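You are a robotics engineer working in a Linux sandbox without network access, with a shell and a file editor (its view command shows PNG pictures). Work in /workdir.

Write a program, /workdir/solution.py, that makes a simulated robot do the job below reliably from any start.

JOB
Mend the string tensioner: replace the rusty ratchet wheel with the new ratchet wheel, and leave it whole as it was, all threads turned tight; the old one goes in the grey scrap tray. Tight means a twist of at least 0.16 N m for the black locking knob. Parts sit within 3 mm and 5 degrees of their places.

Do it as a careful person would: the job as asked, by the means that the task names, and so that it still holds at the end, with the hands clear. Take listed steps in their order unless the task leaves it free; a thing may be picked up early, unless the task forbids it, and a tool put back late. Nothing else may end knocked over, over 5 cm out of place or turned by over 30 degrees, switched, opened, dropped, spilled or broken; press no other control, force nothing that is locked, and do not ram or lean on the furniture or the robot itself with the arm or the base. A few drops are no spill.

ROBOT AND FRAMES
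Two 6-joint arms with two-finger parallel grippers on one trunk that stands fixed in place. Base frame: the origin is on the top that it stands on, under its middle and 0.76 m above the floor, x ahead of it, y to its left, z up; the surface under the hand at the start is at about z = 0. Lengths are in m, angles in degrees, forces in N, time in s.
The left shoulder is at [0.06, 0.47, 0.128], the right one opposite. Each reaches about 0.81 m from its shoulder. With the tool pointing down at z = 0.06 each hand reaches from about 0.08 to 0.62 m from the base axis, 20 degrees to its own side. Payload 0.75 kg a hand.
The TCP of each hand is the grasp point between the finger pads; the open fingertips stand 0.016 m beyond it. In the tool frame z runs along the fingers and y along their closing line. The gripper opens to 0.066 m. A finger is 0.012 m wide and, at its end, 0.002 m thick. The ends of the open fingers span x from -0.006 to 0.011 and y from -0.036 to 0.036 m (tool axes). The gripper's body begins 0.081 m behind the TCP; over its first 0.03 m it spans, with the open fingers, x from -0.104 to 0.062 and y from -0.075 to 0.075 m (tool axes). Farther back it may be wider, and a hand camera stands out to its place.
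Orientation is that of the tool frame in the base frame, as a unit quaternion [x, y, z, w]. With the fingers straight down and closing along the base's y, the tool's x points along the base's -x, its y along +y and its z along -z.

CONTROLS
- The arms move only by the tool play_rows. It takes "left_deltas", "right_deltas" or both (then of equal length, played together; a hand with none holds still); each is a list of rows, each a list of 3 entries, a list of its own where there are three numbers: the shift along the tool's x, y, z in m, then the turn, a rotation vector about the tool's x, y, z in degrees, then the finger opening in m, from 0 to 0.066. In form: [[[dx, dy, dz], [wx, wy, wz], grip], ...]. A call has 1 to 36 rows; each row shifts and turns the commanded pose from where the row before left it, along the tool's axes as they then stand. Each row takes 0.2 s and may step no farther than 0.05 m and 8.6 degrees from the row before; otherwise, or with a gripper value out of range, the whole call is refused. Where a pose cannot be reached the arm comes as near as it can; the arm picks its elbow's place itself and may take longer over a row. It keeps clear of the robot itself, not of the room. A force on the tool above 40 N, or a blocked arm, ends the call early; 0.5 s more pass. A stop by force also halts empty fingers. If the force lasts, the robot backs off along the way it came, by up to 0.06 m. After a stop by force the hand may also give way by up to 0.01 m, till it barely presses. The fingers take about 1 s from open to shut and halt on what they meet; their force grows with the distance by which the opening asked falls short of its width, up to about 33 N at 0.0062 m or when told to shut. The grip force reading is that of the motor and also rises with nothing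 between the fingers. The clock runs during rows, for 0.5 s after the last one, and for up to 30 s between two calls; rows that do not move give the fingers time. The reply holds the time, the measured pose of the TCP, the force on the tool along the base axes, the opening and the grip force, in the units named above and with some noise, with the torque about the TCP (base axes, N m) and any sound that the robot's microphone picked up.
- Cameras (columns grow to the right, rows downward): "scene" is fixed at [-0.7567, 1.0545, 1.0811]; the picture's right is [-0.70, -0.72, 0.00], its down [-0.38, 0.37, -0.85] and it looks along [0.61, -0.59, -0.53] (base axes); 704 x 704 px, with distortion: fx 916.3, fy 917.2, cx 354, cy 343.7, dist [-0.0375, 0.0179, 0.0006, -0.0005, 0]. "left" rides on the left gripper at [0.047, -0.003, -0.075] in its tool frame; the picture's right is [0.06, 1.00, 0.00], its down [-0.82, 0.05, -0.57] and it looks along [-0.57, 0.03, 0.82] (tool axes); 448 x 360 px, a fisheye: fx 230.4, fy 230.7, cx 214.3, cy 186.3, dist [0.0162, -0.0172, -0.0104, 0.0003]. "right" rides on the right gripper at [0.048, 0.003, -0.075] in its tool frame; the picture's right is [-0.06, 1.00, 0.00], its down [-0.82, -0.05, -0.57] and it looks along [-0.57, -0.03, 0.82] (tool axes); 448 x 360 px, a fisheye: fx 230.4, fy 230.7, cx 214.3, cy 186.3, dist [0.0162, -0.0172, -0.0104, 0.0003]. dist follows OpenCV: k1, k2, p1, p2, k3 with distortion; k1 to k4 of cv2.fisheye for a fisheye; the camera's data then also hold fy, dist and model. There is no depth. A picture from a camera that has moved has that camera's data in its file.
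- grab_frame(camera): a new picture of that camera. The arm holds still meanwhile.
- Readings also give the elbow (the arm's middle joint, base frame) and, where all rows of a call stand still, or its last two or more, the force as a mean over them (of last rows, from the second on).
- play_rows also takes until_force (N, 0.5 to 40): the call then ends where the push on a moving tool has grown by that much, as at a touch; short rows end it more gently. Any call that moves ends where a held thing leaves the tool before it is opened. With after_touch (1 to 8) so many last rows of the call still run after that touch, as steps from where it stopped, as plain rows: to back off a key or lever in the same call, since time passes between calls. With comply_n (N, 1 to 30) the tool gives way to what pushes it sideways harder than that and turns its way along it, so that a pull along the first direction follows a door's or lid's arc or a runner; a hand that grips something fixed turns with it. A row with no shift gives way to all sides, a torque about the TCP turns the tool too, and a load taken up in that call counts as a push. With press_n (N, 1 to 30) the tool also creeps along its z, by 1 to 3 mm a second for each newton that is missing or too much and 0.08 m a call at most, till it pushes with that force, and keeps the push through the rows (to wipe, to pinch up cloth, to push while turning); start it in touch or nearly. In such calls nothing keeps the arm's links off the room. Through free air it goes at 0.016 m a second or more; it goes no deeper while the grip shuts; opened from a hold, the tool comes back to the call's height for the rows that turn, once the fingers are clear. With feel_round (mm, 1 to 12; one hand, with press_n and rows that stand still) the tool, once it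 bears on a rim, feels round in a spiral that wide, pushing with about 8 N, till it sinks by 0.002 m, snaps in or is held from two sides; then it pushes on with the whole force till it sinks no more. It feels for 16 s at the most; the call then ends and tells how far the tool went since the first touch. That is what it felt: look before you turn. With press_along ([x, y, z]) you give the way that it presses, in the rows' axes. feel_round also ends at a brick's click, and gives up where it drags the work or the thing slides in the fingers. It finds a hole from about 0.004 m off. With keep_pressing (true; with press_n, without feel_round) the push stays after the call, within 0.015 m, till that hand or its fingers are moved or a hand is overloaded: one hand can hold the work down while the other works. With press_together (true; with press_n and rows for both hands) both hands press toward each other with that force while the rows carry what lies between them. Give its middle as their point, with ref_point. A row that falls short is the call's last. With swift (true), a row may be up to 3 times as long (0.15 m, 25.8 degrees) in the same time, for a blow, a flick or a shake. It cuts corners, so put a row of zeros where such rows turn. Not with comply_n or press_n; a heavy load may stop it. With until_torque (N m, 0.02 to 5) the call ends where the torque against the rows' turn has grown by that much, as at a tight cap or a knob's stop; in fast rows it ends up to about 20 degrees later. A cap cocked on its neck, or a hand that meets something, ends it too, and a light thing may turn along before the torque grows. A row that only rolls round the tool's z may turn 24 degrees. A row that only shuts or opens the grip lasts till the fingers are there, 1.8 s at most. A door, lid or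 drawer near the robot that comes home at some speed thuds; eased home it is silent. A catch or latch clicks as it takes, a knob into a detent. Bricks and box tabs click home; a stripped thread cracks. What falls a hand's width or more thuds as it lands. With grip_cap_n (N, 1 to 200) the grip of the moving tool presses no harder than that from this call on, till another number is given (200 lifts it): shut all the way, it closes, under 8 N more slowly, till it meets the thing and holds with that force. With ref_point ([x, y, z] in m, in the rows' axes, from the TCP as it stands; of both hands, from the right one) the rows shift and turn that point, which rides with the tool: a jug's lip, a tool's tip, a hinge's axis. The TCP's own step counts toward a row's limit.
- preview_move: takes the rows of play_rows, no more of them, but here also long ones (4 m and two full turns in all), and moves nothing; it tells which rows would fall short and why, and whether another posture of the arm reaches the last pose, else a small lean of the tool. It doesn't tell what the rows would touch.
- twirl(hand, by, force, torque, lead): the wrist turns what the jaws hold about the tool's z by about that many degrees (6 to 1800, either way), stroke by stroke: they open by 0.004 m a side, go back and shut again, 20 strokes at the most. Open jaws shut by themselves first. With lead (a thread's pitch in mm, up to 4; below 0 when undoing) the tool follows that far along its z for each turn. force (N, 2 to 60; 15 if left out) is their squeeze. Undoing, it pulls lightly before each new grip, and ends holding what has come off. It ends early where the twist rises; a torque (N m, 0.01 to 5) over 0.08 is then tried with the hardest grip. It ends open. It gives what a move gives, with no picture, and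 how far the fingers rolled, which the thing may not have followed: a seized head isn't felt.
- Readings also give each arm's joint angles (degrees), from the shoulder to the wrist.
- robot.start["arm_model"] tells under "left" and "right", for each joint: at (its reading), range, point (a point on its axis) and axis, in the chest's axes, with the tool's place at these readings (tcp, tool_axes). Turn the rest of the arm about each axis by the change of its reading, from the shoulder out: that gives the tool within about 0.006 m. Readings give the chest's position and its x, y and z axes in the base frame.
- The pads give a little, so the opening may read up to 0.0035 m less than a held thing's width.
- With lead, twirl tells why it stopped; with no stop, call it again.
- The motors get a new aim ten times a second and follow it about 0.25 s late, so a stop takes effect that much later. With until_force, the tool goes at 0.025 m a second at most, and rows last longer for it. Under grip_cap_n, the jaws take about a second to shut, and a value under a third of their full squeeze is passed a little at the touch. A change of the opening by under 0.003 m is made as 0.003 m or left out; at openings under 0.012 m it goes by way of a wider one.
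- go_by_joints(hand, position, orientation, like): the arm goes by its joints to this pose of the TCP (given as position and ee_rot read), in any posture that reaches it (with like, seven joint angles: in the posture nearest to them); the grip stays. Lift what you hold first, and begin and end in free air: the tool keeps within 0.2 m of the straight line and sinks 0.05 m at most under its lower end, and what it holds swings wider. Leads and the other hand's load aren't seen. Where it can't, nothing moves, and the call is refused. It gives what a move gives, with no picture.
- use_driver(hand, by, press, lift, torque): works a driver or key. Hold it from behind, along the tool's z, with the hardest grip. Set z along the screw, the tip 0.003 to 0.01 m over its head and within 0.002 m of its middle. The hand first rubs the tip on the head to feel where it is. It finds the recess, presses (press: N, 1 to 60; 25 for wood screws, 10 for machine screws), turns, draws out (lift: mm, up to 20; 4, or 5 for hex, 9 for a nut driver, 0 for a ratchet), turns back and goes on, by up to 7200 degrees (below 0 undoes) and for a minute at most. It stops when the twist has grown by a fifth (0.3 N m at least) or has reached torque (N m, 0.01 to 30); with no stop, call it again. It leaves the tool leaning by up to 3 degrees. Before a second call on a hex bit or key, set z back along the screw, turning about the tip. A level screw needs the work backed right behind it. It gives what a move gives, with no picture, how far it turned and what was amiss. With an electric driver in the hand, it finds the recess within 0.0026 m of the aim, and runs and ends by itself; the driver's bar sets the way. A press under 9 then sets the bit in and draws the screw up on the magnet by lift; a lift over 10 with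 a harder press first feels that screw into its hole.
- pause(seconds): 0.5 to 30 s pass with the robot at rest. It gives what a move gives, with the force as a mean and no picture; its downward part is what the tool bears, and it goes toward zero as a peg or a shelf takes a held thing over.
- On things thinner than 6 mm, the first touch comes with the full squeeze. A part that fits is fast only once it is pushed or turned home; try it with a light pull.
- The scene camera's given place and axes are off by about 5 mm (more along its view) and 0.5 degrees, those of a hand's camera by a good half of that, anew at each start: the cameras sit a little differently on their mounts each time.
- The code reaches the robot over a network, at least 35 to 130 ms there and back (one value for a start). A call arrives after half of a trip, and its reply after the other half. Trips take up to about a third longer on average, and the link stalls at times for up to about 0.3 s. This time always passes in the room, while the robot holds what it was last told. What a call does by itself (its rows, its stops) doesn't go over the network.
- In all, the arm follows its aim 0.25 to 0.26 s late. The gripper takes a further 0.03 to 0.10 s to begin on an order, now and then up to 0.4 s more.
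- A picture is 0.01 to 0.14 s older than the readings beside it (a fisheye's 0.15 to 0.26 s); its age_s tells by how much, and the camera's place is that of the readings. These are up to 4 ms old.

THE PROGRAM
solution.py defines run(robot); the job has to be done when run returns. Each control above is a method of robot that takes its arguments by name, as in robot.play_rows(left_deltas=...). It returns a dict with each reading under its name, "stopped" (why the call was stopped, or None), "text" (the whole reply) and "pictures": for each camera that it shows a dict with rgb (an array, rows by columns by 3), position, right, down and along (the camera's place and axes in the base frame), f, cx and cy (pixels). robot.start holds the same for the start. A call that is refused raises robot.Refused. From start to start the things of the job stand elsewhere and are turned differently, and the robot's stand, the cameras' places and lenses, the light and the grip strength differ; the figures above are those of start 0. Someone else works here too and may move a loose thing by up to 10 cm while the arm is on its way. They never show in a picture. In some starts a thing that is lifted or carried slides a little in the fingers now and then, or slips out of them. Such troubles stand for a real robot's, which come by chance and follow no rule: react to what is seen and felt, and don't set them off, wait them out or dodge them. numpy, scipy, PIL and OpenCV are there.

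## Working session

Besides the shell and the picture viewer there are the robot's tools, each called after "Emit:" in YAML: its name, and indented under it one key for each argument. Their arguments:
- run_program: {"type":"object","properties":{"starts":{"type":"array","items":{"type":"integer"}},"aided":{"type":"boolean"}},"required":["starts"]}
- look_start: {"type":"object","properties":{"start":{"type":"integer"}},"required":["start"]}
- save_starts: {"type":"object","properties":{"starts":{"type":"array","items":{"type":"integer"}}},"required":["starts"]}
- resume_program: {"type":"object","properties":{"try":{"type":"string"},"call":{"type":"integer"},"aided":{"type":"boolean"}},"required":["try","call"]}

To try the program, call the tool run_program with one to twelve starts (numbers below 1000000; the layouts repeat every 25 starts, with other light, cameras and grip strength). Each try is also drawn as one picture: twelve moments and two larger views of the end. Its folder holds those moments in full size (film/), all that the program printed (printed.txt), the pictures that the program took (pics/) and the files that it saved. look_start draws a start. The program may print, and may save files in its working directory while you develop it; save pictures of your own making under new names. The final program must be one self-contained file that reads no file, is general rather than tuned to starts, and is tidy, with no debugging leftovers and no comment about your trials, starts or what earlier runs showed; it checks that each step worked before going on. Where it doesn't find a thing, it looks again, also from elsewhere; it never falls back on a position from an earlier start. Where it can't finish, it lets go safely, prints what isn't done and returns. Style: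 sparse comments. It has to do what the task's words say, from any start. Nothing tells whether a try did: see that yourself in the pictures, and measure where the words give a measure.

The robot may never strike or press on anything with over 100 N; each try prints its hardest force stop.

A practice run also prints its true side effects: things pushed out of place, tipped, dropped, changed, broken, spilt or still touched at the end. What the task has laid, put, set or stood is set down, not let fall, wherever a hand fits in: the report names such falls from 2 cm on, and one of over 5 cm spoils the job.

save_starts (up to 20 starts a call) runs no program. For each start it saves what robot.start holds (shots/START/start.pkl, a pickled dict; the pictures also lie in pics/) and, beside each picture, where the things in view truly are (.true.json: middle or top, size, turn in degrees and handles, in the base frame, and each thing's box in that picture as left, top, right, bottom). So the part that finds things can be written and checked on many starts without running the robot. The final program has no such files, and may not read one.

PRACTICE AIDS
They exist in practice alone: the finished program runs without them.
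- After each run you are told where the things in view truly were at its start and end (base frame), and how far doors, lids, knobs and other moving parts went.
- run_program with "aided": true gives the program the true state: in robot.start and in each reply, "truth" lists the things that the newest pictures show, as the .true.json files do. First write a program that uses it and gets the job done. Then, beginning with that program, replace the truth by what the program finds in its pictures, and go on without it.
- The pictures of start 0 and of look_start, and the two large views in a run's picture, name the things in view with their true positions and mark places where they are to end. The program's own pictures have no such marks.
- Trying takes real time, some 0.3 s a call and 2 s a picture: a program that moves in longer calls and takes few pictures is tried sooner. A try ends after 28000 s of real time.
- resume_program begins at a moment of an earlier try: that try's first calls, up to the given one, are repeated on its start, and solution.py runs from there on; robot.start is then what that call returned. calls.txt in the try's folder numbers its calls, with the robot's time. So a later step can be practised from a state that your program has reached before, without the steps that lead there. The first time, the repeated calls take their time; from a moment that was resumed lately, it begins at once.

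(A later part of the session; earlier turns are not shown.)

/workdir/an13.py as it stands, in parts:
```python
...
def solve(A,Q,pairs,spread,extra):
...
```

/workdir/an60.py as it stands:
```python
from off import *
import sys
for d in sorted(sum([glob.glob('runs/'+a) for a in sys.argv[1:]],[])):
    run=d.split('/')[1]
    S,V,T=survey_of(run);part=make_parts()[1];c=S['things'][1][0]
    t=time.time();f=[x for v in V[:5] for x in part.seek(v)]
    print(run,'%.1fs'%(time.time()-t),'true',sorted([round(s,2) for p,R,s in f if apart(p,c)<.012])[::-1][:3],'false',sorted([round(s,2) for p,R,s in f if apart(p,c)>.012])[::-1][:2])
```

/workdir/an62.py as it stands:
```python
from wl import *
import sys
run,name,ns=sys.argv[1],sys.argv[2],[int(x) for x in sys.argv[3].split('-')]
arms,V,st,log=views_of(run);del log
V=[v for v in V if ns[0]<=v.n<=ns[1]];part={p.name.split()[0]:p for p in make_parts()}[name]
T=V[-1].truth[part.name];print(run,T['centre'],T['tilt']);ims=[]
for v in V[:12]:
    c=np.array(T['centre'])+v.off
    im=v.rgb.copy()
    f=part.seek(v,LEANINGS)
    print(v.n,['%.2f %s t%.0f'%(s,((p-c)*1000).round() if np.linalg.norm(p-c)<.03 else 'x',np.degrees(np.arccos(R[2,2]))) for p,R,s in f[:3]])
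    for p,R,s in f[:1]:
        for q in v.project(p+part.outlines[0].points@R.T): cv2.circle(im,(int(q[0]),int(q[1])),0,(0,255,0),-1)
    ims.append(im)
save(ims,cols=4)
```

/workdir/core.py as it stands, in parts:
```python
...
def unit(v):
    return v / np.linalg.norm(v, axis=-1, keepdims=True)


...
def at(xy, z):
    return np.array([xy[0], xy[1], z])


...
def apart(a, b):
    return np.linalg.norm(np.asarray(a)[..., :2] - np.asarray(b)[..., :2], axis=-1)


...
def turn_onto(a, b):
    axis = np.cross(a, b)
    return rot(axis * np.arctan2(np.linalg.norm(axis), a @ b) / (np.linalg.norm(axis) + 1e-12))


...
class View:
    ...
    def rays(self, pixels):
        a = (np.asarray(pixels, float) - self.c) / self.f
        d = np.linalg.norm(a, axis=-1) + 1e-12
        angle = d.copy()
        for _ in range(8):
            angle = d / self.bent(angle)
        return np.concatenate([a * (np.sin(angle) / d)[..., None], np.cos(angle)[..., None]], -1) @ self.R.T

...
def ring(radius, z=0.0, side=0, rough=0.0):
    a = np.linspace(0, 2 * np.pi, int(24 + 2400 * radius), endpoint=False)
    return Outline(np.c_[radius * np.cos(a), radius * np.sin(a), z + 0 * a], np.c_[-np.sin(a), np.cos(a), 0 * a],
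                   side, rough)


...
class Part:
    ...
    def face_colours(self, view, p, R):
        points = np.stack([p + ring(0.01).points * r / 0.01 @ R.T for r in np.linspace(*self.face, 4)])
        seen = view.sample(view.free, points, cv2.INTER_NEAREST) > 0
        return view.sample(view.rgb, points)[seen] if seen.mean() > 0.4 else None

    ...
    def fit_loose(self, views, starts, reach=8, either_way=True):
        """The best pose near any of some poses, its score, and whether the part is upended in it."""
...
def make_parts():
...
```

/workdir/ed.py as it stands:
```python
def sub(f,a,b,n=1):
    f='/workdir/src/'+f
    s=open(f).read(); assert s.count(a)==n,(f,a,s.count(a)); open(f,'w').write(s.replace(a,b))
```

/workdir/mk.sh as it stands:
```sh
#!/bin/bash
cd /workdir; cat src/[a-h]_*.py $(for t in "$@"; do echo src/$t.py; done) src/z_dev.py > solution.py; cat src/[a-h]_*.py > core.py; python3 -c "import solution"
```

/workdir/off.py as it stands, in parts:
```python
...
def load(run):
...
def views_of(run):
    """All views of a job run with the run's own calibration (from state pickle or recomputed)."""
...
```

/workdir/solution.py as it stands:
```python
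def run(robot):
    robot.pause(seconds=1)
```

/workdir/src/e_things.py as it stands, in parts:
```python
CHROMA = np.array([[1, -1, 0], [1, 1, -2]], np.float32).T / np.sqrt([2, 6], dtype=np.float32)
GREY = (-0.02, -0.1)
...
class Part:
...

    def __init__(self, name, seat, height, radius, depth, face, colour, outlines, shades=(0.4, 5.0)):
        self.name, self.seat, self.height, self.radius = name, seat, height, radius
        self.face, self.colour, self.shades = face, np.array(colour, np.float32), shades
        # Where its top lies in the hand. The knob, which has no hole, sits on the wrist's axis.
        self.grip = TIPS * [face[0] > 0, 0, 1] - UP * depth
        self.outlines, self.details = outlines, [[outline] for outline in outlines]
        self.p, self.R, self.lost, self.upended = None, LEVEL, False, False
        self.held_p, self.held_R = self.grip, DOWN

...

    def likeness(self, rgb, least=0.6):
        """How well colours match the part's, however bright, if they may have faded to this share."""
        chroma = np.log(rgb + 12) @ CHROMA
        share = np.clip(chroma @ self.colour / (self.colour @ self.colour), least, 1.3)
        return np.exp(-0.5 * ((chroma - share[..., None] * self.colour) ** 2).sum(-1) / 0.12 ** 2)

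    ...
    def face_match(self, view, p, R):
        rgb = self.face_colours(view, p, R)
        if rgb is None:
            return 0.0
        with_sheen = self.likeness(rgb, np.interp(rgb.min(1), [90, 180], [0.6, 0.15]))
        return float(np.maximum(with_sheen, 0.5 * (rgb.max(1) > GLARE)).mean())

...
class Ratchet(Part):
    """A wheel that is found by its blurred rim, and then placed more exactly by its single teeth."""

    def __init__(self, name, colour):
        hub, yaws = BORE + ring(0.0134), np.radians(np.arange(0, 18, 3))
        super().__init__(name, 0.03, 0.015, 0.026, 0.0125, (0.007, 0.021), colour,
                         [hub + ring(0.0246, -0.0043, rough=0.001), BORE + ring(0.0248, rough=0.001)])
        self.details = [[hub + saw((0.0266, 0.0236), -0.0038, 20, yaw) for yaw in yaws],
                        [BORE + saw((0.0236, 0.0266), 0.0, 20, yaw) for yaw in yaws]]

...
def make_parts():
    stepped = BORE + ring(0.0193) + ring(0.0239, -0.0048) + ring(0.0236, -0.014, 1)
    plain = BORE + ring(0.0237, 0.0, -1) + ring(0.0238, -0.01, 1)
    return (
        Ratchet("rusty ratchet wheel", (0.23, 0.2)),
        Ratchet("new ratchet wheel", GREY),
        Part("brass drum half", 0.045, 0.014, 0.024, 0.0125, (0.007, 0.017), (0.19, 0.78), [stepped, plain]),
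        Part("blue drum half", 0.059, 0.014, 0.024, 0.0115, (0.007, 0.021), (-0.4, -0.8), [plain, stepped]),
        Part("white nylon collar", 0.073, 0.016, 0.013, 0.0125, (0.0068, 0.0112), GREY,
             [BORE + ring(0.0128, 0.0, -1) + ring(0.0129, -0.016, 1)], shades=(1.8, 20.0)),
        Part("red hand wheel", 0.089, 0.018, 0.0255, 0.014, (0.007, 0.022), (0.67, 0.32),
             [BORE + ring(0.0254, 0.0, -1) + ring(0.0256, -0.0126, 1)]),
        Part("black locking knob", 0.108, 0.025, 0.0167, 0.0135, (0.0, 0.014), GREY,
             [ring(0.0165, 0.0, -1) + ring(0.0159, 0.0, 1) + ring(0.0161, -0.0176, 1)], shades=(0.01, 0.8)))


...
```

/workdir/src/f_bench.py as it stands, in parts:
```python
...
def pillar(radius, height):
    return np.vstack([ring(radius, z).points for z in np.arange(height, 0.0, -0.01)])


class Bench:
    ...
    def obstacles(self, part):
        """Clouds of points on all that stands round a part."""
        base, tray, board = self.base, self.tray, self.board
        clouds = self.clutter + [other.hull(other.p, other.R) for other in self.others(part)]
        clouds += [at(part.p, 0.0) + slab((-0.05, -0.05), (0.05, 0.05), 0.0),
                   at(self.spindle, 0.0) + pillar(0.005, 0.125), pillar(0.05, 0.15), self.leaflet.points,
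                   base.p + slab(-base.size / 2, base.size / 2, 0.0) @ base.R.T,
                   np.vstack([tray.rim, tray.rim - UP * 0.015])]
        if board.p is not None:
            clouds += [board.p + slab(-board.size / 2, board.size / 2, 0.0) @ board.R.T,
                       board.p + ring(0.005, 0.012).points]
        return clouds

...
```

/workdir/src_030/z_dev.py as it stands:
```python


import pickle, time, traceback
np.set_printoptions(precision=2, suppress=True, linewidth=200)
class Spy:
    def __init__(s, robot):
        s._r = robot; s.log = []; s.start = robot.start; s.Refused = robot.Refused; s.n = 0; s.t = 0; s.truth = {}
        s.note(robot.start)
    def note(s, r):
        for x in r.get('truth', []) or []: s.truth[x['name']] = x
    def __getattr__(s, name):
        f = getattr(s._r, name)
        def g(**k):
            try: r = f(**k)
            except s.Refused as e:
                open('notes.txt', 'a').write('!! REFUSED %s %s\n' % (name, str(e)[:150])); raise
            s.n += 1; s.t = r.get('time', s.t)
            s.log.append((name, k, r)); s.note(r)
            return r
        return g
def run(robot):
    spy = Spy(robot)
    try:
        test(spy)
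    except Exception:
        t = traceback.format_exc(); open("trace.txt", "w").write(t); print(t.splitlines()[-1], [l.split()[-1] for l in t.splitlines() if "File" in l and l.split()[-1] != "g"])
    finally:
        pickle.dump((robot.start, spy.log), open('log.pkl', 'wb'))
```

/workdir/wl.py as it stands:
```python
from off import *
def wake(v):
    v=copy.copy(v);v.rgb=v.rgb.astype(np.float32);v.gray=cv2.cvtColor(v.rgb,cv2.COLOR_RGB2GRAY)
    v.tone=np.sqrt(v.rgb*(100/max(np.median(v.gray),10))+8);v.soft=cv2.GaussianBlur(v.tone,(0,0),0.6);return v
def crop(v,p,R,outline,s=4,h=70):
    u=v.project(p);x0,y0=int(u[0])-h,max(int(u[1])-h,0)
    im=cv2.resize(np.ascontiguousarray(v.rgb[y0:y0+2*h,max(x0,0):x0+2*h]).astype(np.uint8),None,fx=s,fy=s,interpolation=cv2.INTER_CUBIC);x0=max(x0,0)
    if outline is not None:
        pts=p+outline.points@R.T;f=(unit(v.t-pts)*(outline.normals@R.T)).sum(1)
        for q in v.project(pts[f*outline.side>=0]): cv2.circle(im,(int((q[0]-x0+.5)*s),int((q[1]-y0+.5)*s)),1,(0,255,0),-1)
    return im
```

```bash
cd /workdir && ./mk.sh tj tf; sed -n '/^331 /,/^450 /p' runs/034_start1013/notes.txt | cut -c1-140; python3 an62.py 034_start1013 new 332-380
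```

```text
331   634 send in row 6 (he held thing left the tool; [163.0 40.9 105.1] F [ 1. -4.  1.]
331   634 !! check_hold the new ratchet wheel is not where it should be q 0.56
434   896 confirm new ratch [154.7 71.6 29.7] True q 0.56 T[158.0 66.0 18.0] t28
434   896 search new ratchet wheel [155.4 70.1 25.8] T[158.0 66.0 18.0] t28
434   896 recover ok
440   903 refit new ratch [155.6 70.5 25.9] tilt [-9.1 28.3] moved 0.4 q 0.57 T[158.0 66.0 18.0] t28
442   907 lower True off [0.8 -0.9 1.4] F [ 1. -1.  4.]
443   907 refit new ratch [155.9 70.2 25.5] tilt [-7.5 26.2] moved 0.6 q 0.55 T[158.0 66.0 18.0] t28
443   907 reach_round left [3.9 -0.3 1.5] pitch 14
449   916 in_hand new ratch [150.7 91.2 54.4] held [3.9 0.2 1.7] tilt [15.0 0.5] w 51.4 F [1. 0. 2.] q 0.61 T[152.0 90.0 47.0] t2
451   920 lower True off [-0.0 -1.2 1.6] F [ 0. -3.  5.]
454   923 refit new ratch [151.0 90.5 15.9] tilt [0.0 0.0] moved 1.1 q 0.56 T[152.0 90.0 8.0] t0
459   937 refit new ratch [148.8 91.4 15.4] tilt [0.0 0.0] moved 2.4 q 0.57 T[152.0 90.0 8.0] t0
461   941 lower True off [-1.1 -0.2 -0.1] F [0. 2. 3.]
462   941 refit new ratch [149.1 90.7 15.7] tilt [0.0 0.0] moved 0.8 q 0.57 T[152.0 90.0 8.0] t0
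462   941 reach_round right [0.5 -0.9 -0.4] pitch 0
468   950 in_hand new ratch [193.4 -63.8 148.2] held [0.0 0.6 -0.3] tilt [0.1 0.1] w 50.3 F [ 1.  3. -1.] q 0.51 T[196.0 -64.0 141.0] t1
469   953 aim off [0.5 -0.2 -0.1]
471   956 send in row 11 the force on the tool change [195.4 -61.5 125.0] F [ 2. -0.  8.]
473   958 in_hand new ratch [194.5 -64.2 122.1] held [0.1 0.6 -0.4] tilt [-0.7 0.4] w 50.2 F [-0. -1.  7.] q 0.54 T[197.0 -65.0 114.0] t0
475   960 send in row 4 (he force on the tool changed [194.6 -62.3 124.9] F [ 0. -1.  7.]
477   966 lower True off [-0.4 1.2 2.0] F [ 1.  0. 10.]
480   970 refit new ratch [192.9 -64.0 46.1] tilt [0.0 0.0] moved 1.2 q 0.50 T[195.0 -65.0 38.0] t0
480   970 persist ===== 7 new ratchet wheel T[195.0 -65.0 38.0] t0
483   975 refit brass dru [275.7 -199.7 12.6] tilt [0.0 0.0] moved 1.0 q 0.64 T[279.0 -201.0 7.0] t0
485   979 lower True off [-0.3 1.7 0.6] F [1. 1. 6.]
486   979 refit brass dru [275.9 -200.3 14.1] tilt [0.0 0.0] moved 1.6 q 0.64 T[279.0 -201.0 7.0] t0
488   984 lower True off [1.1 -0.0 0.4] F [0. 1. 3.]
489   984 refit brass dru [276.0 -200.2 14.5] tilt [0.0 0.0] moved 0.4 q 0.64 T[279.0 -201.0 7.0] t0
489   984 reach_round right [-1.4 1.8 -0.4] pitch 0
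495   994 send INJECTED   [220.2 -179.5 100.0] F [-0.  0.  3.]
495   994 !! check_hold the brass drum half is not where it should be q 0.64
520  1051 confirm brass dru [229.7 -199.8 23.8] True q 0.73 T[231.0 -196.0 17.0] t29
520  1051 search brass drum half [229.7 -198.8 23.4] T[231.0 -196.0 17.0] t29
520  1051 recover ok
526  1059 !! refit the brass drum half is not where it should be q 0.28
551  1117 confirm brass dru [228.7 -198.9 26.1] True q 0.70 T[231.0 -196.0 17.0] t29
551  1117 search brass drum half [229.9 -199.5 24.5] T[231.0 -196.0 17.0] t29
551  1117 recover ok
557  1125 refit brass dru [229.8 -198.8 23.6] tilt [9.8 -25.7] moved 1.1 q 0.41 T[231.0 -196.0 17.0] t29
559  1130 lower True off [-0.8 0.3 0.9] F [1. 1. 4.]
560  1130 refit brass dru [229.6 -198.7 23.2] tilt [9.7 -26.2] moved 0.5 q 0.81 T[231.0 -196.0 17.0] t29
560  1130 reach_round right [2.6 0.5 1.2] pitch 15
563  1134 !! bring the brass drum half is held askew q 0.81
567  1139 in_hand brass dru [277.2 -205.4 51.6] held [3.6 0.5 1.5] tilt [15.0 0.2] w 46.0 F [-3. -4. -0.] q 0.64 T[280.0 -206.0 45.0] t1
569  1144 lower True off [-0.6 1.6 0.8] F [-1.  1.  6.]
572  1148 refit brass dru [278.6 -202.2 13.7] tilt [0.0 0.0] moved 1.2 q 0.56 T[281.0 -203.0 7.0] t0
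572  1148 recover ok
575  1150 refit brass dru [278.3 -201.3 12.9] tilt [0.0 0.0] moved 1.3 q 0.63 T[281.0 -203.0 7.0] t0
577  1154 lower True off [1.3 1.0 0.4] F [0. 1. 5.]
578  1154 refit brass dru [278.2 -201.7 14.4] tilt [0.0 0.0] moved 1.5 q 0.63 T[281.0 -203.0 7.0] t0
578  1154 reach_round right [1.6 2.5 -1.1] pitch 0
584  1163 in_hand brass dru [194.4 -64.8 153.9] held [1.4 0.3 -0.9] tilt [0.1 -0.0] w 46.7 F [-0.  0.  1.] q 0.57 T[197.0 -65.0 147.0] t0
585  1166 aim off [-0.1 -0.1 -0.7]
587  1169 in_hand brass dru [193.5 -63.8 119.6] held [1.4 0.3 -1.2] tilt [-0.3 -0.1] w 46.7 F [0. 1. 2.] q 0.64 T[196.0 -64.0 112.0] t0
589  1174 send in row 15 the force on the tool change [193.8 -60.2 61.7] F [-1. -1.  8.]
590  1175 lower True off [-0.7 0.1 2.3] F [-0. -0.  8.]
593  1179 refit brass dru [192.6 -64.0 59.2] tilt [0.0 0.0] moved 0.5 q 0.55 T[195.0 -64.0 52.0] t0
593  1179 persist ===== 8 brass drum half T[195.0 -64.0 52.0] t0
596  1184 refit blue drum [58.3 -179.8 14.7] tilt [0.0 0.0] moved 0.3 q 0.83 T[61.0 -180.0 7.0] t0
598  1188 lower True off [-0.7 0.8 1.7] F [0. 1. 4.]
599  1188 refit blue drum [58.2 -180.0 14.8] tilt [0.0 0.0] moved 0.2 q 0.83 T[61.0 -180.0 7.0] t0
599  1188 reach_round right [1.5 0.1 1.4] pitch -0
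605  1197 in_hand blue drum [194.9 -66.2 152.9] held [1.3 0.5 1.6] tilt [-1.5 -0.1] w 46.6 F [-1. -4. -1.] q 0.76 T[198.0 -67.0 146.0] t1
606  1199 aim off [-0.0 -0.2 0.5]
608  1204 send in row 13 the force on the tool change [195.3 -60.4 127.6] F [-1. -0.  7.]
610  1205 in_hand blue drum [194.4 -64.2 121.8] held [1.3 0.6 1.3] tilt [-2.1 -0.0] w 46.6 F [-0. -0.  8.] q 0.80 T[197.0 -65.0 114.0] t0
612  1207 send in row 4 (he force on the tool changed [194.0 -60.7 121.2] F [0. 1. 2.]
614  1212 lower True off [-0.9 -0.1 2.3] F [-1. -2.  9.]
617  1216 refit blue drum [192.9 -63.6 72.9] tilt [0.0 0.0] moved 0.8 q 0.76 T[196.0 -64.0 66.0] t0
617  1216 persist ===== 9 blue drum half T[196.0 -64.0 66.0] t0
620  1221 refit white nyl [61.8 -246.9 14.9] tilt [0.0 0.0] moved 1.4 q 0.73 T[64.0 -248.0 8.0] t0
622  1225 lower True off [1.1 0.7 0.1] F [-0.  0.  4.]
623  1225 refit white nyl [61.5 -247.0 16.2] tilt [0.0 0.0] moved 1.4 q 0.80 T[64.0 -248.0 8.0] t0
623  1225 reach_round right [2.2 0.9 -1.1] pitch 0
629  1235 in_hand white nyl [194.3 -65.7 154.9] held [1.8 0.5 -2.5] tilt [-0.6 0.0] w 24.8 F [-2. -6.  0.] q 0.70 T[197.0 -66.0 146.0] t1
631  1240 aim off [-0.1 -0.1 -1.0]
633  1243 in_hand white nyl [193.7 -63.5 121.7] held [1.5 0.5 -2.1] tilt [-1.4 0.1] w 24.8 F [-1.  0.  6.] q 0.77 T[196.0 -64.0 114.0] t0
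634  1246 lower True off [-0.3 0.0 2.1] F [-1. -1. 11.]
637  1250 refit white nyl [193.1 -64.1 90.3] tilt [0.0 0.0] moved 1.3 q 0.79 T[196.0 -64.0 81.0] t0
637  1250 persist ===== 10 white nylon collar T[196.0 -64.0 81.0] t0
640  1255 refit red hand  [183.0 -287.3 18.2] tilt [0.0 0.0] moved 0.2 q 0.67 T[186.0 -288.0 9.0] t0
642  1259 lower True off [0.8 0.6 0.5] F [1. 1. 4.]
643  1259 refit red hand  [182.9 -287.3 18.3] tilt [0.0 0.0] moved 0.1 q 0.72 T[186.0 -288.0 9.0] t0
643  1259 reach_round right [1.1 1.6 0.5] pitch 0
649  1268 in_hand red hand  [194.3 -65.4 156.1] held [1.4 0.5 0.2] tilt [-0.3 -0.0] w 50.8 F [-0. -3.  1.] q 0.73 T[197.0 -66.0 146.0] t1
650  1271 aim off [-0.4 0.4 -0.3]
652  1274 send in row 11 the force on the tool change [195.2 -59.3 127.6] F [ 0. -0.  7.]
654  1276 in_hand red hand  [193.8 -63.1 125.6] held [1.4 0.5 0.0] tilt [-0.9 0.0] w 50.8 F [-0. -0.  8.] q 0.79 T[197.0 -64.0 116.0] t0
656  1278 send in row 3 (he force on the tool changed [194.7 -61.3 127.1] F [ 1. -1.  3.]
658  1282 lower True off [-0.8 -0.2 2.6] F [-1. -1. 12.]
661  1286 refit red hand  [193.1 -63.6 107.1] tilt [0.0 0.0] moved 0.7 q 0.72 T[196.0 -65.0 98.0] t0
661  1286 persist ===== 11 red hand wheel T[196.0 -65.0 98.0] t0
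664  1290 !! refit the black locking knob is not where it should be q 0.02
710  1391 confirm black loc [66.6 -142.5 30.3] True q 0.64 T[67.0 -135.0 16.0] t42
710  1391 search black locking knob [64.7 -142.6 25.5] T[67.0 -135.0 16.0] t42
710  1391 recover ok
716  1398 refit black loc [64.3 -142.9 25.0] tilt [-2.0 -36.7] moved 0.8 q 0.74 T[67.0 -135.0 16.0] t42
718  1402 lower True off [-0.5 0.6 0.4] F [-0. -7.  2.]
719  1402 refit black loc [64.3 -142.7 25.0] tilt [-3.4 -38.9] moved 0.2 q 0.78 T[67.0 -135.0 16.0] t42
719  1402 reach_round right [2.6 0.2 -0.1] pitch 18
722  1408 !! bring the black locking knob is held askew q 0.78
726  1413 in_hand black loc [62.2 -193.5 65.8] held [4.0 0.7 -0.8] tilt [16.6 0.0] w 32.6 F [ 0. -1.  2.] q 0.67 T[65.0 -194.0 52.0] t1
729  1418 send in row 9 (he force on the tool changed [63.0 -186.6 26.2] F [-0.  0.  7.]
730  1420 lower True off [0.8 1.0 1.7] F [0. 0. 8.]
733  1424 refit black loc [63.7 -190.0 26.4] tilt [0.0 0.0] moved 1.4 q 0.68 T[66.0 -190.0 13.0] t0
733  1424 recover ok
736  1426 refit black loc [63.6 -189.9 24.7] tilt [0.0 0.0] moved 1.7 q 0.60 T[66.0 -190.0 13.0] t0
738  1430 lower True off [0.3 0.8 0.5] F [-0.  1.  4.]
739  1430 refit black loc [64.1 -190.1 25.6] tilt [0.0 0.0] moved 1.1 q 0.58 T[66.0 -190.0 13.0] t0
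739  1430 reach_round right [1.4 1.0 -0.5] pitch 0
745  1439 in_hand black loc [194.7 -63.0 166.3] held [1.2 0.6 -1.5] tilt [0.3 0.3] w 32.3 F [-2. -6. -3.] q 0.67 T[197.0 -63.0 154.0] t0
749  1449 aim off [0.4 -0.2 -0.7]
751  1452 send in row 5 (he force on the tool changed [193.9 -64.3 147.0] F [-0.  1.  4.]
753  1453 in_hand black loc [193.5 -64.0 146.0] held [0.6 0.5 -1.8] tilt [-3.1 0.4] w 32.2 F [-0.  1.  5.] q 0.70 T[196.0 -65.0 133.0] t4
755  1455 in_hand black loc [194.0 -63.7 161.4] held [0.6 0.6 -1.7] tilt [-3.1 0.4] w 32.2 F [-0.  0. -5.] q 0.78 T[197.0 -65.0 148.0] t3
759  1465 aim off [0.1 -0.5 0.0]
761  1468 send in row 9 (he force on the tool changed [192.8 -64.7 141.2] F [-1.  0.  7.]
763  1469 in_hand black loc [192.5 -64.7 140.5] held [0.8 0.8 -1.8] tilt [-2.9 0.6] w 32.1 F [-1. -0.  7.] q 0.70 T[195.0 -65.0 128.0] t0
764  1472 roll [192.3 -66.5 139.5] F [-1. -1. 12.] Tz 0.08 q6 164
768  1481 aim off [0.1 -0.0 2.1]
770  1486 roll [192.4 -63.9 142.7] F [-1. -2.  4.] Tz 0.1 q6 164
774  1497 roll [192.4 -64.9 140.1] F [ 1. -0.  3.] Tz 0.07 q6 165
778  1507 roll [192.4 -64.9 138.1] F [-2. -4. -0.] Tz 0.06 q6 164
782  1517 roll [192.3 -64.7 136.8] F [ 0. -2. -0.] Tz 0.04 q6 165
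786  1527 roll [192.6 -65.2 135.5] F [-0.  3.  2.] Tz 0.08 q6 164
790  1536 roll [192.5 -64.8 134.6] F [2. 5. 1.] Tz 0.19 q6 164
795  1545 send in row 2 (he torque grew by the amount [192.2 -65.0 134.4] F [-1. -0.  7.]
795  1545 roll [192.2 -65.0 134.4] F [-1. -0.  7.] Tz -0.02 q6 -159
800  1554 aim off [0.6 -0.8 -0.0]
804  1560 send in row 5 (he torque grew by the amount [192.5 -64.8 135.0] F [ 0. -1.  8.]
804  1560 roll [192.5 -64.8 135.0] F [ 0. -1.  8.] Tz 0.01 q6 10
807  1564 refit black loc [192.5 -64.3 133.3] tilt [0.0 0.0] moved 0.5 q 0.60 T[195.0 -65.0 120.0] t0
807  1564 persist ===== 12 black locking knob T[195.0 -65.0 120.0] t0
813  1575 confirm rusty rat [363.0 -308.2 18.8] True q 0.61 T[365.0 -309.0 12.0] t180 UPENDED
813  1575 persist ===== 13 rusty ratchet wheel T[365.0 -309.0 12.0] t180
034_start1013 [0.158, 0.066, 0.018] 28
338 ['0.29 x t10', '0.28 x t41', '0.27 x t50']
341 ['0.38 x t2', '0.31 x t42', '0.27 x t35']
344 ['0.38 x t15', '0.19 x t30', '0.18 x t38']
348 ['0.32 x t44', '0.29 x t41', '0.29 x t36']
351 ['0.43 x t1', '0.31 x t43', '0.26 x t26']
354 ['0.42 x t8', '0.22 x t41', '0.19 x t37']
359 ['0.38 x t4', '0.27 x t30']
362 ['0.32 x t27', '0.30 x t38', '0.25 x t39']
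365 ['0.38 x t1', '0.25 x t28', '0.25 x t10']
370 ['0.30 x t12', '0.25 x t37', '0.23 x t9']
373 ['0.22 x t40', '0.21 x t50', '0.21 x t41']
376 ['0.27 x t3', '0.23 x t37', '0.20 x t33']
```

View /workdir/v/a.png

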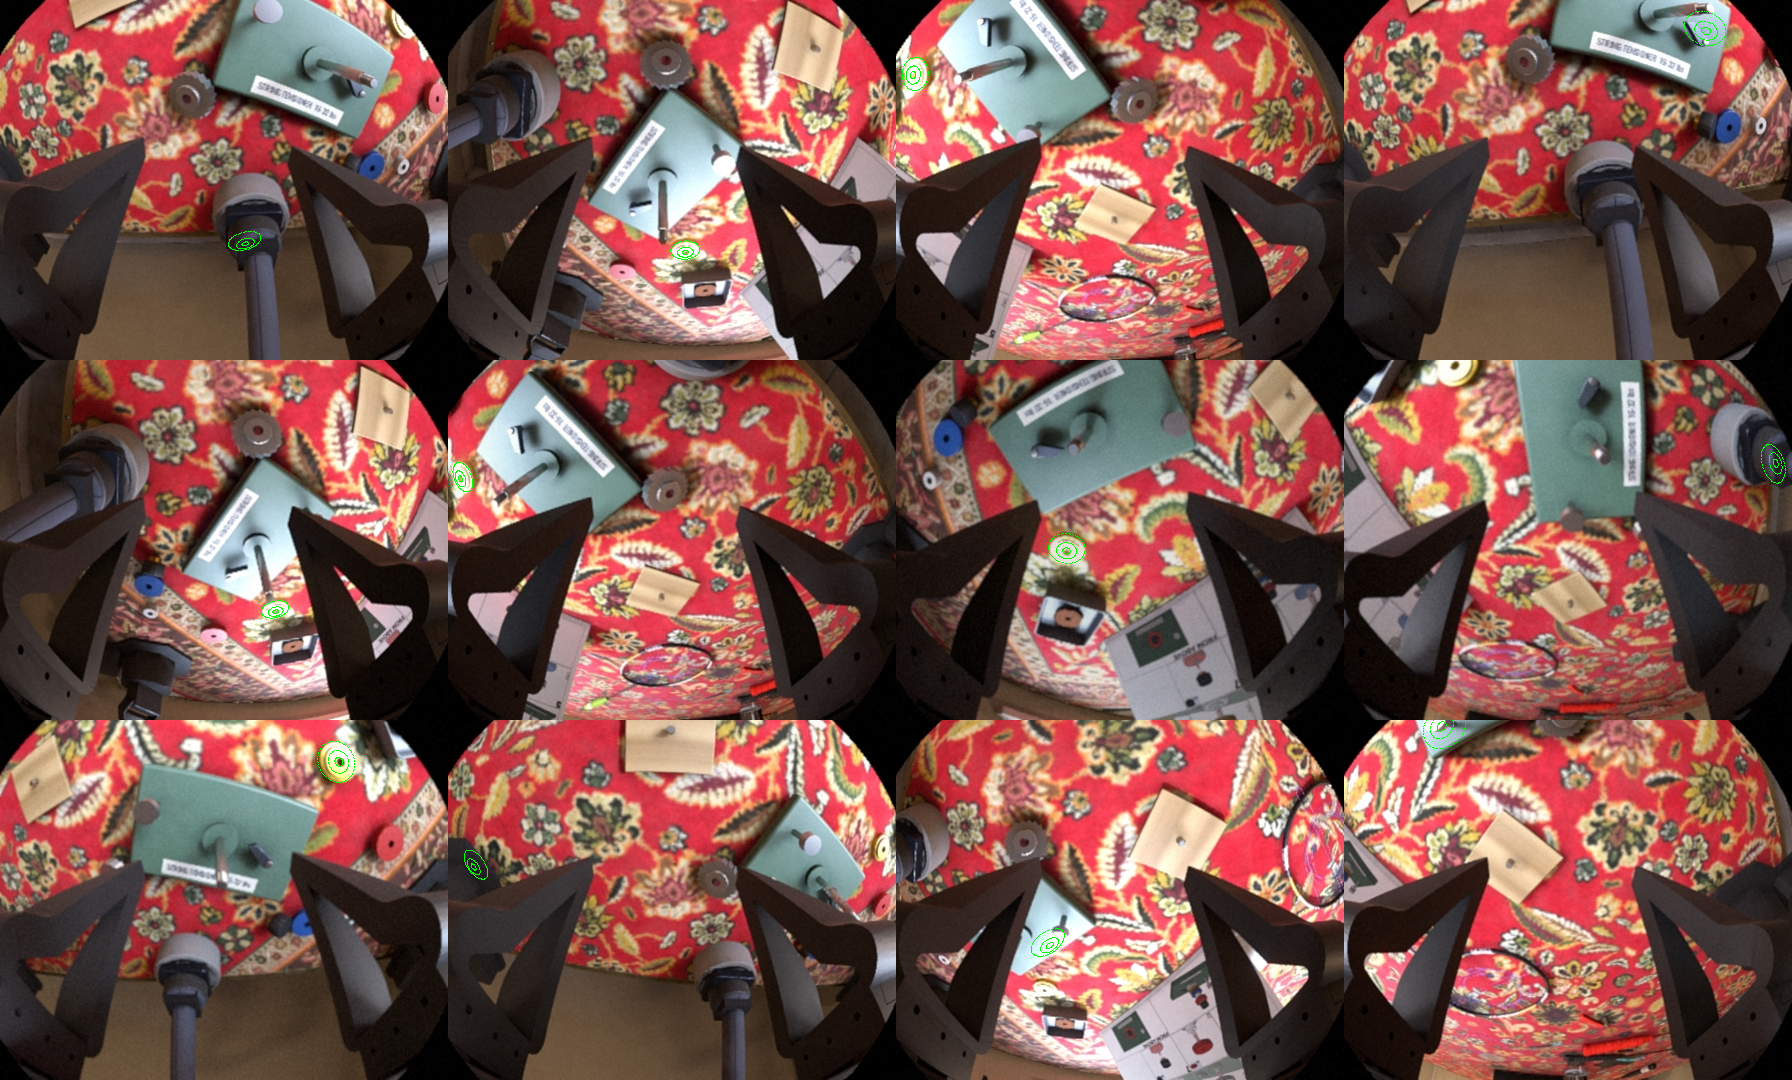

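```bash
cd /workdir && cat > an63.py <<'E'
from wl import *
D=pickle.load(open('v/conf.pkl','rb'));P={p.name.split()[0]:p for p in make_parts()}
import collections
out=collections.defaultdict(list)
for run,n,vs,name,p,ok,T,t in D:
    part=P[name]
    if name not in('new','rusty','brass') or apart(p,T)>0.022 or (name=='rusty' and n%4): continue
    vs=[wake(v) for v in vs]
    q,R,score,_=part.fit_loose(vs,[(p,LEVEL),(at(p,part.height),LEVEL)]+[(p,R) for R in LEANINGS]*(t>8),10)
    for v in vs:
        c=part.face_colours(v,q,R)
        if c is not None: out[name].append('%s t%d L%d'%(np.median(np.log(c+12)@CHROMA,0),t,np.median(c)))
for k in out: print(k,'; '.join(out[k]))
arms,V,st,log=views_of('034_start1013');del log
part=P['new'];p=np.array([.1556,.0705,.0259]);R=turn_onto(UP,unit(np.array([-.15,.47,.87])))
for v in V:
    if 335<v.n<445:
        c=part.face_colours(v,p,R)
        if c is not None: print(v.n,np.median(np.log(c+12)@CHROMA,0),int(np.median(c)),'%.2f'%part.fit([v],p,R,[.004]*3+[.1,.1,0])[2],end='; ')
E
python3 an63.py
```

```text
brass [0.13 0.7 ] t0 L153; [0.17 0.76] t0 L83; [0.14 0.69] t0 L114; [0.16 0.73] t0 L79; [0.05 0.55] t0 L214; [0.13 0.69] t0 L91; [0.06 0.56] t0 L216; [0.13 0.69] t0 L87; [0.14 0.71] t0 L91; [0.16 0.75] t0 L56; [0.11 0.65] t0 L167; [0.12 0.67] t0 L162; [0.06 0.59] t0 L185; [0.09 0.66] t0 L124; [0. 0.] t22 L254; [-0.   0.2] t22 L241; [0.11 0.65] t0 L92; [0.14 0.69] t0 L65; [0.08 0.62] t19 L85; [0.12 0.68] t19 L57; [0.26 0.92] t36 L97; [0.26 0.95] t36 L116; [0.12 0.71] t0 L128; [0.17 0.77] t0 L76
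rusty [0.21 0.19] t0 L89; [0.21 0.19] t0 L76; [0.23 0.19] t0 L95; [0.23 0.19] t0 L84; [0.21 0.18] t0 L113; [0.21 0.19] t0 L107; [0.21 0.19] t0 L99; [0.21 0.19] t0 L119; [0.22 0.2 ] t0 L106; [0.22 0.2 ] t0 L103; [0.22 0.19] t0 L95; [0.22 0.18] t0 L86; [0.21 0.2 ] t0 L85; [0.21 0.19] t0 L87; [0.21 0.18] t0 L136; [0.21 0.18] t0 L128; [0.22 0.2 ] t0 L88; [0.22 0.2 ] t0 L101; [0.18 0.13] t0 L100; [0.18 0.13] t0 L94; [0.24 0.21] t0 L89; [0.24 0.2 ] t0 L85; [0.18 0.15] t0 L101; [0.19 0.15] t0 L116; [0.23 0.2 ] t0 L100; [0.23 0.2 ] t0 L93; [0.21 0.17] t0 L101; [0.21 0.17] t0 L95; [0.21 0.18] t0 L89; [0.21 0.18] t0 L92; [0.19 0.17] t0 L107; [0.19 0.17] t0 L96; [0.2  0.18] t0 L89; [0.21 0.19] t0 L100; [0.24 0.22] t0 L89; [0.25 0.22] t0 L86; [0.23 0.22] t0 L80; [0.24 0.22] t0 L80; [0.24 0.24] t0 L98; [0.23 0.23] t0 L87; [0.21 0.18] t0 L85; [0.21 0.18] t0 L76
new [ 0.   -0.01] t17 L251; [-0.04 -0.1 ] t17 L229; [-0.03 -0.12] t0 L162; [-0.02 -0.11] t0 L208; [-0.06 -0.16] t0 L197; [-0.05 -0.16] t0 L159; [-0.05 -0.16] t0 L172; [-0.02 -0.01] t0 L253; [-0.03 -0.14] t0 L156; [-0.03 -0.14] t0 L196; [-0.05 -0.11] t0 L235; [-0.03 -0.03] t0 L252; [-0.07 -0.16] t0 L133; [-0.07 -0.14] t0 L203; [-0.03 -0.13] t0 L167; [-0.03 -0.11] t0 L208; [-0.04 -0.14] t14 L115; [ 0.02 -0.03] t14 L126; [-0.04 -0.14] t14 L110; [ 0.02 -0.03] t14 L123; [-0.04 -0.09] t0 L219; [-0.04 -0.13] t0 L157; [-0.11 -0.21] t0 L141; [-0.11 -0.2 ] t0 L201; [-0.02 -0.13] t0 L206; [-0.01 -0.11] t0 L167; [0.08 0.06] t27 L77; [0.07 0.03] t27 L92; [-0.    0.01] t15 L254; [-0.  0.] t15 L254; [0.08 0.05] t27 L72; [0.07 0.03] t27 L83; [-0.04 -0.14] t0 L161; [-0.04 -0.12] t0 L223; [-0.08 -0.19] t0 L175; [-0.07 -0.16] t0 L215; [-0.02 -0.11] t0 L209; [-0. -0.] t0 L254; [-0.03 -0.07] t0 L235; [-0.02 -0.09] t0 L188; [-0. -0.] t178 L254; [-0.07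 -0.17] t178 L180
338 [0.14 0.18] 71 0.13; 341 [0.11 0.11] 79 0.31; 344 [0.14 0.17] 90 0.13; 348 [0.14 0.16] 72 0.17; 351 [0.12 0.13] 89 0.27; 354 [0.14 0.18] 93 0.11; 370 [0.13 0.17] 76 0.12; 373 [0.12 0.11] 87 0.21; 381 [0.21 0.22] 95 0.09; 384 [0.17 0.2 ] 113 0.06; 387 [0.2  0.21] 98 0.11; 404 [0.14 0.11] 139 0.18; 422 [0.1  0.07] 86 0.48; 425 [0.06 0.02] 103 0.57; 428 [0.11 0.1 ] 99 0.33; 431 [0.07 0.04] 72 0.57; 434 [0.08 0.05] 100 0.55; 440 [ 0.04 -0.01] 96 0.57; 443 [-0.   -0.08] 109 0.58; 
```

```bash
cd /workdir && cat > e1.py <<'E'
from ed import sub
sub('e_things.py','''    def likeness(self, rgb, least=0.6):
        """How well colours match the part's, however bright, if they may have faded to this share."""
        chroma = np.log(rgb + 12) @ CHROMA
        share = np.clip(chroma @ self.colour / (self.colour @ self.colour), least, 1.3)
''','''    def likeness(self, rgb, washed=1.0):
        """How well colours match the part's, however bright, and washed out to this share."""
        chroma = np.log(rgb + 12) @ CHROMA
        share = np.clip(chroma @ self.colour / (self.colour @ self.colour), washed * self.fade, 1.3)
''')
sub('e_things.py','''[90, 180], [0.6, 0.15]))''','''[90, 180], [1.0, 0.25]))''')
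sub('e_things.py','''colour, outlines, shades=(0.4, 5.0)):''','''colour, outlines, shades=(0.4, 5.0), fade=0.6):''')
sub('e_things.py','''        self.face, self.colour, self.shades = face, np.array(colour, np.float32), shades
''','''        self.face, self.colour, self.shades = face, np.array(colour, np.float32), shades
        self.fade = fade  # the least share of its colour that it shows; below 0 where it mirrors the warm cloth
''')
sub('e_things.py','''    def __init__(self, name, colour):
''','''    def __init__(self, name, colour, fade):
''')
sub('e_things.py','''BORE + ring(0.0248, rough=0.001)])''','''BORE + ring(0.0248, rough=0.001)], fade=fade)''')
sub('e_things.py','''(0.23, 0.2)),
        Ratchet("new ratchet wheel", GREY),''','''(0.23, 0.2), 0.6),
        Ratchet("new ratchet wheel", (-0.07, -0.12), -0.6),''')
E
python3 e1.py; ./mk.sh tj tf; (python3 an62.py 034_start1013 new 332-380; python3 an62.py 028_start88 new 220-300) > /tmp/o1 & python3 an60.py '027*' '028*' | cut -c1-100; wait; cat /tmp/o1
```

```text
027_start52 2.6s true [0.53, 0.52, 0.5] false [0.39, 0.37]
027_start58 2.0s true [0.61, 0.57, 0.52] false [0.39, 0.38]
027_start61 1.9s true [0.61, 0.6, 0.58] false [0.4, 0.31]
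027_start76 1.9s true [0.58, 0.58, 0.57] false [0.37, 0.34]
027_start87 1.8s true [0.56, 0.56, 0.55] false [0.33, 0.23]
027_start90 1.7s true [0.59, 0.58, 0.56] false [0.39, 0.39]
027_start91 1.9s true [0.52, 0.52, 0.52] false [0.43, 0.36]
027_start92 1.7s true [0.53, 0.52] false [0.33, 0.31]
027_start93 1.9s true [0.54, 0.53] false [0.41, 0.34]
027_start94 2.3s true [0.57, 0.54, 0.53] false [0.35, 0.35]
027_start97 2.1s true [0.59, 0.53, 0.51] false [0.36, 0.36]
027_start99 2.1s true [0.65, 0.64, 0.64] false [0.39, 0.33]
028_start26 2.0s true [0.51, 0.51, 0.49] false [0.37, 0.35]
028_start37 1.7s true [0.5, 0.48, 0.42] false [0.27, 0.25]
028_start41 1.9s true [0.55, 0.52, 0.52] false [0.42, 0.27]
028_start44 2.0s true [0.66, 0.63, 0.62] false [0.3, 0.28]
028_start53 2.1s true [0.54, 0.5, 0.49] false [0.39, 0.36]
028_start54 2.4s true [0.54, 0.53, 0.51] false [0.39, 0.33]
028_start65 1.9s true [0.6, 0.59, 0.59] false [0.39, 0.39]
028_start72 2.0s true [0.63, 0.62, 0.58] false [0.38, 0.37]
028_start88 1.7s true [0.6, 0.51] false [0.39, 0.33]
028_start89 1.9s true [0.6, 0.57, 0.55] false [0.4, 0.3]
028_start90 1.8s true [0.58, 0.57, 0.57] false [0.39, 0.39]
028_start95 1.9s true [0.6, 0.6, 0.58] false [0.37, 0.31]
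034_start1013 [0.158, 0.066, 0.018] 28
338 ['0.25 x t3', '0.24 x t40', '0.21 x t36']
341 ['0.59 [-0.  3.  6.] t29', '0.38 x t2', '0.28 x t45']
344 ['0.38 x t15', '0.20 x t31', '0.19 x t38']
348 ['0.62 [-1.  3.  9.] t29', '0.32 x t44', '0.29 x t36']
351 ['0.58 [-3.  4. 22.] t28', '0.43 x t1', '0.31 x t43']
354 ['0.42 x t8', '0.22 x t41', '0.20 x t27']
359 ['0.38 x t4', '0.27 x t30']
362 ['0.22 x t37', '0.21 x t6', '0.19 x t43']
365 ['0.46 x t11', '0.38 x t1', '0.32 x t34']
370 ['0.25 x t37', '0.24 x t41', '0.23 x t19']
373 ['0.22 x t40', '0.21 x t50', '0.21 x t41']
376 ['0.35 x t23', '0.30 x t11', '0.27 x t3']
028_start88 [0.155, 0.067, 0.018] 27
231 ['0.58 [-0.  3.  7.] t28', '0.21 x t30', '0.21 x t35']
234 ['0.57 [ 0.  2. 16.] t25', '0.43 x t2', '0.27 x t37']
237 ['0.60 [-1.  3.  7.] t29', '0.40 x t3', '0.20 x t31']
240 ['0.59 [ 1.  2. 10.] t24', '0.32 x t16', '0.29 x t30']
243 ['0.61 [-1.  3. 10.] t26', '0.28 x t52', '0.21 x t37']
```

```bash
cd /workdir && grep -B9 -A1 'did not come round' runs/034_start1015/notes.txt | cut -c1-140 | head -50; echo; grep -B7 -A1 'did not come round' runs/034_start1007/notes.txt | cut -c1-140
```

```text
171   329 send in row 4 (e force on the tool changed  [197.7 124.6 81.5] F [-1.  0.  3.]
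173   331 send in row 3 (e force on the tool changed  [197.5 124.7 81.3] F [-0. -0.  5.]
175   333 send in row 3 (e force on the tool changed  [197.5 125.7 81.2] F [-0.  2.  6.]
175   333 lower False off [-0.3 0.3 41.5] F [-0.  2.  6.]
182   347 confirm new ratch [159.6 268.9 26.6] True q 0.59 T[143.0 269.0 13.0] t14
188   357 confirm blue drum [196.4 123.2 35.2] True q 0.74 T[185.0 125.0 29.0] t180 UPENDED
194   366 confirm white nyl [309.5 203.8 17.2] True q 0.70 T[297.0 208.0 8.0] t0
200   375 confirm red hand  [389.9 218.3 19.9] True q 0.66 T[376.0 224.0 9.0] t0
206   385 confirm black loc [250.0 207.1 26.9] True q 0.75 T[238.0 210.0 13.0] t0
206   385 !! close_in the fingers did not come round the blue drum half q 0.75
207   387 recover ok
--
213   394 send in row 4 (e force on the tool changed  [198.0 124.1 81.7] F [1. 0. 3.]
215   396 send in row 3 (e force on the tool changed  [197.5 125.3 81.5] F [ 0. -1.  5.]
217   398 send in row 3 (e force on the tool changed  [197.0 126.7 81.5] F [-3.  2.  4.]
217   398 lower False off [-1.6 1.4 42.2] F [-3.  2.  4.]
224   412 confirm new ratch [157.7 268.6 21.7] True q 0.56 T[143.0 269.0 13.0] t14
230   422 confirm blue drum [196.4 123.3 34.8] True q 0.74 T[185.0 125.0 29.0] t180 UPENDED
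236   432 confirm white nyl [309.6 203.7 17.2] True q 0.75 T[297.0 208.0 8.0] t0
242   440 confirm red hand  [389.9 218.6 19.4] True q 0.69 T[376.0 224.0 9.0] t0
248   451 confirm black loc [250.3 206.8 25.8] True q 0.75 T[238.0 210.0 13.0] t0
248   451 !! close_in the fingers did not come round the blue drum half q 0.75
249   452 recover ok

330   566 lower False off [-1.8 7.0 30.3] F [1. 2. 3.]
337   580 confirm rusty rat [301.4 -327.0 19.2] True q 0.61 T[297.0 -338.0 12.0] t0
343   590 confirm brass dru [197.6 -38.8 43.0] True q 0.63 T[200.0 -49.0 38.0] t25
349   601 confirm blue drum [294.7 -205.3 13.6] True q 0.75 T[293.0 -216.0 7.0] t0
355   611 confirm white nyl [158.2 -273.1 15.6] True q 0.77 T[155.0 -281.0 8.0] t0
361   619 confirm red hand  [59.6 -201.7 17.1] True q 0.75 T[59.0 -207.0 9.0] t0
367   629 confirm black loc [118.3 -233.2 24.7] True q 0.58 T[117.0 -239.0 13.0] t0
367   629 !! close_in the fingers did not come round the brass drum half q 0.58
368   630 recover ok
--
381   646 lower False off [-1.0 11.2 40.5] F [ 0. -0.  6.]
388   662 confirm rusty rat [301.4 -327.2 18.9] True q 0.60 T[297.0 -338.0 12.0] t0
394   672 confirm brass dru [197.5 -38.8 42.4] True q 0.64 T[200.0 -49.0 38.0] t25
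400   683 confirm blue drum [294.5 -205.1 13.9] True q 0.76 T[293.0 -216.0 7.0] t0
406   693 confirm white nyl [158.5 -273.1 15.0] True q 0.78 T[155.0 -281.0 8.0] t0
412   701 confirm red hand  [59.8 -201.7 17.4] True q 0.75 T[59.0 -207.0 9.0] t0
418   711 confirm black loc [118.3 -232.9 24.2] True q 0.58 T[117.0 -239.0 13.0] t0
418   711 !! close_in the fingers did not come round the brass drum half q 0.58
419   712 recover ok
```

```bash
cd /workdir && cat > an64.py <<'E'
from wl import *
arms,V,st,log=views_of('034_start1007');del log
S=pickle.load(open(sorted(glob.glob('runs/034_start1007/state_*.pkl'))[0],'rb'))
bp,bR=S['things'][7]
V={v.n:v for v in V}
obs={481:(263,159),484:(607-448,158),487:(1191-896,75),490:(1552-1344,167),493:(131,425-360)}
def tri(obs):
    A=np.zeros((3,3));b=np.zeros(3)
    for n,u in obs.items():
        d=V[n].rays(u);M=np.eye(3)-np.outer(d,d);A+=M;b+=M@V[n].t
    return np.linalg.solve(A,b)
p=tri(obs);print(p,(p-at(S['spindle'],0))@bR*1000,np.degrees(np.arctan2(bR[1,0],bR[0,0])))
obs={481:(170,50),484:(699-448,44),487:(1060-896,120),490:(1548-1344,32),493:(269,463-360)}
p=tri(obs);print(p,(p-at(S['spindle'],0))@bR*1000)
E
python3 an64.py
```

```text
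[ 0.23 -0.02  0.05] [ 73.72 -22.67  53.08] 80.54891858277851
[ 0.19 -0.14  0.04] [-52.92   6.5   41.48]
```

```bash
cd /workdir && cat > e1.py <<'E'
from ed import sub
sub('f_bench.py','''        if board.p is not None:
            clouds += [board.p''','''        # The base's post and pawl, whichever way round it stands.
        clouds += [at(base.p, 0.0) + base.R @ (way * at(xy, 0.0)) + pillar(0.009, height)
                   for xy, height in (((0.074, -0.023), 0.054), ((-0.053, 0.006), 0.042)) for way in (1, -1)]
        if board.p is not None:
            clouds += [board.p''')
E
python3 e1.py; ./mk.sh tj tf; rm -rf src_035; cp -r src src_035; grep -c . solution.py
```

```text
1522
```

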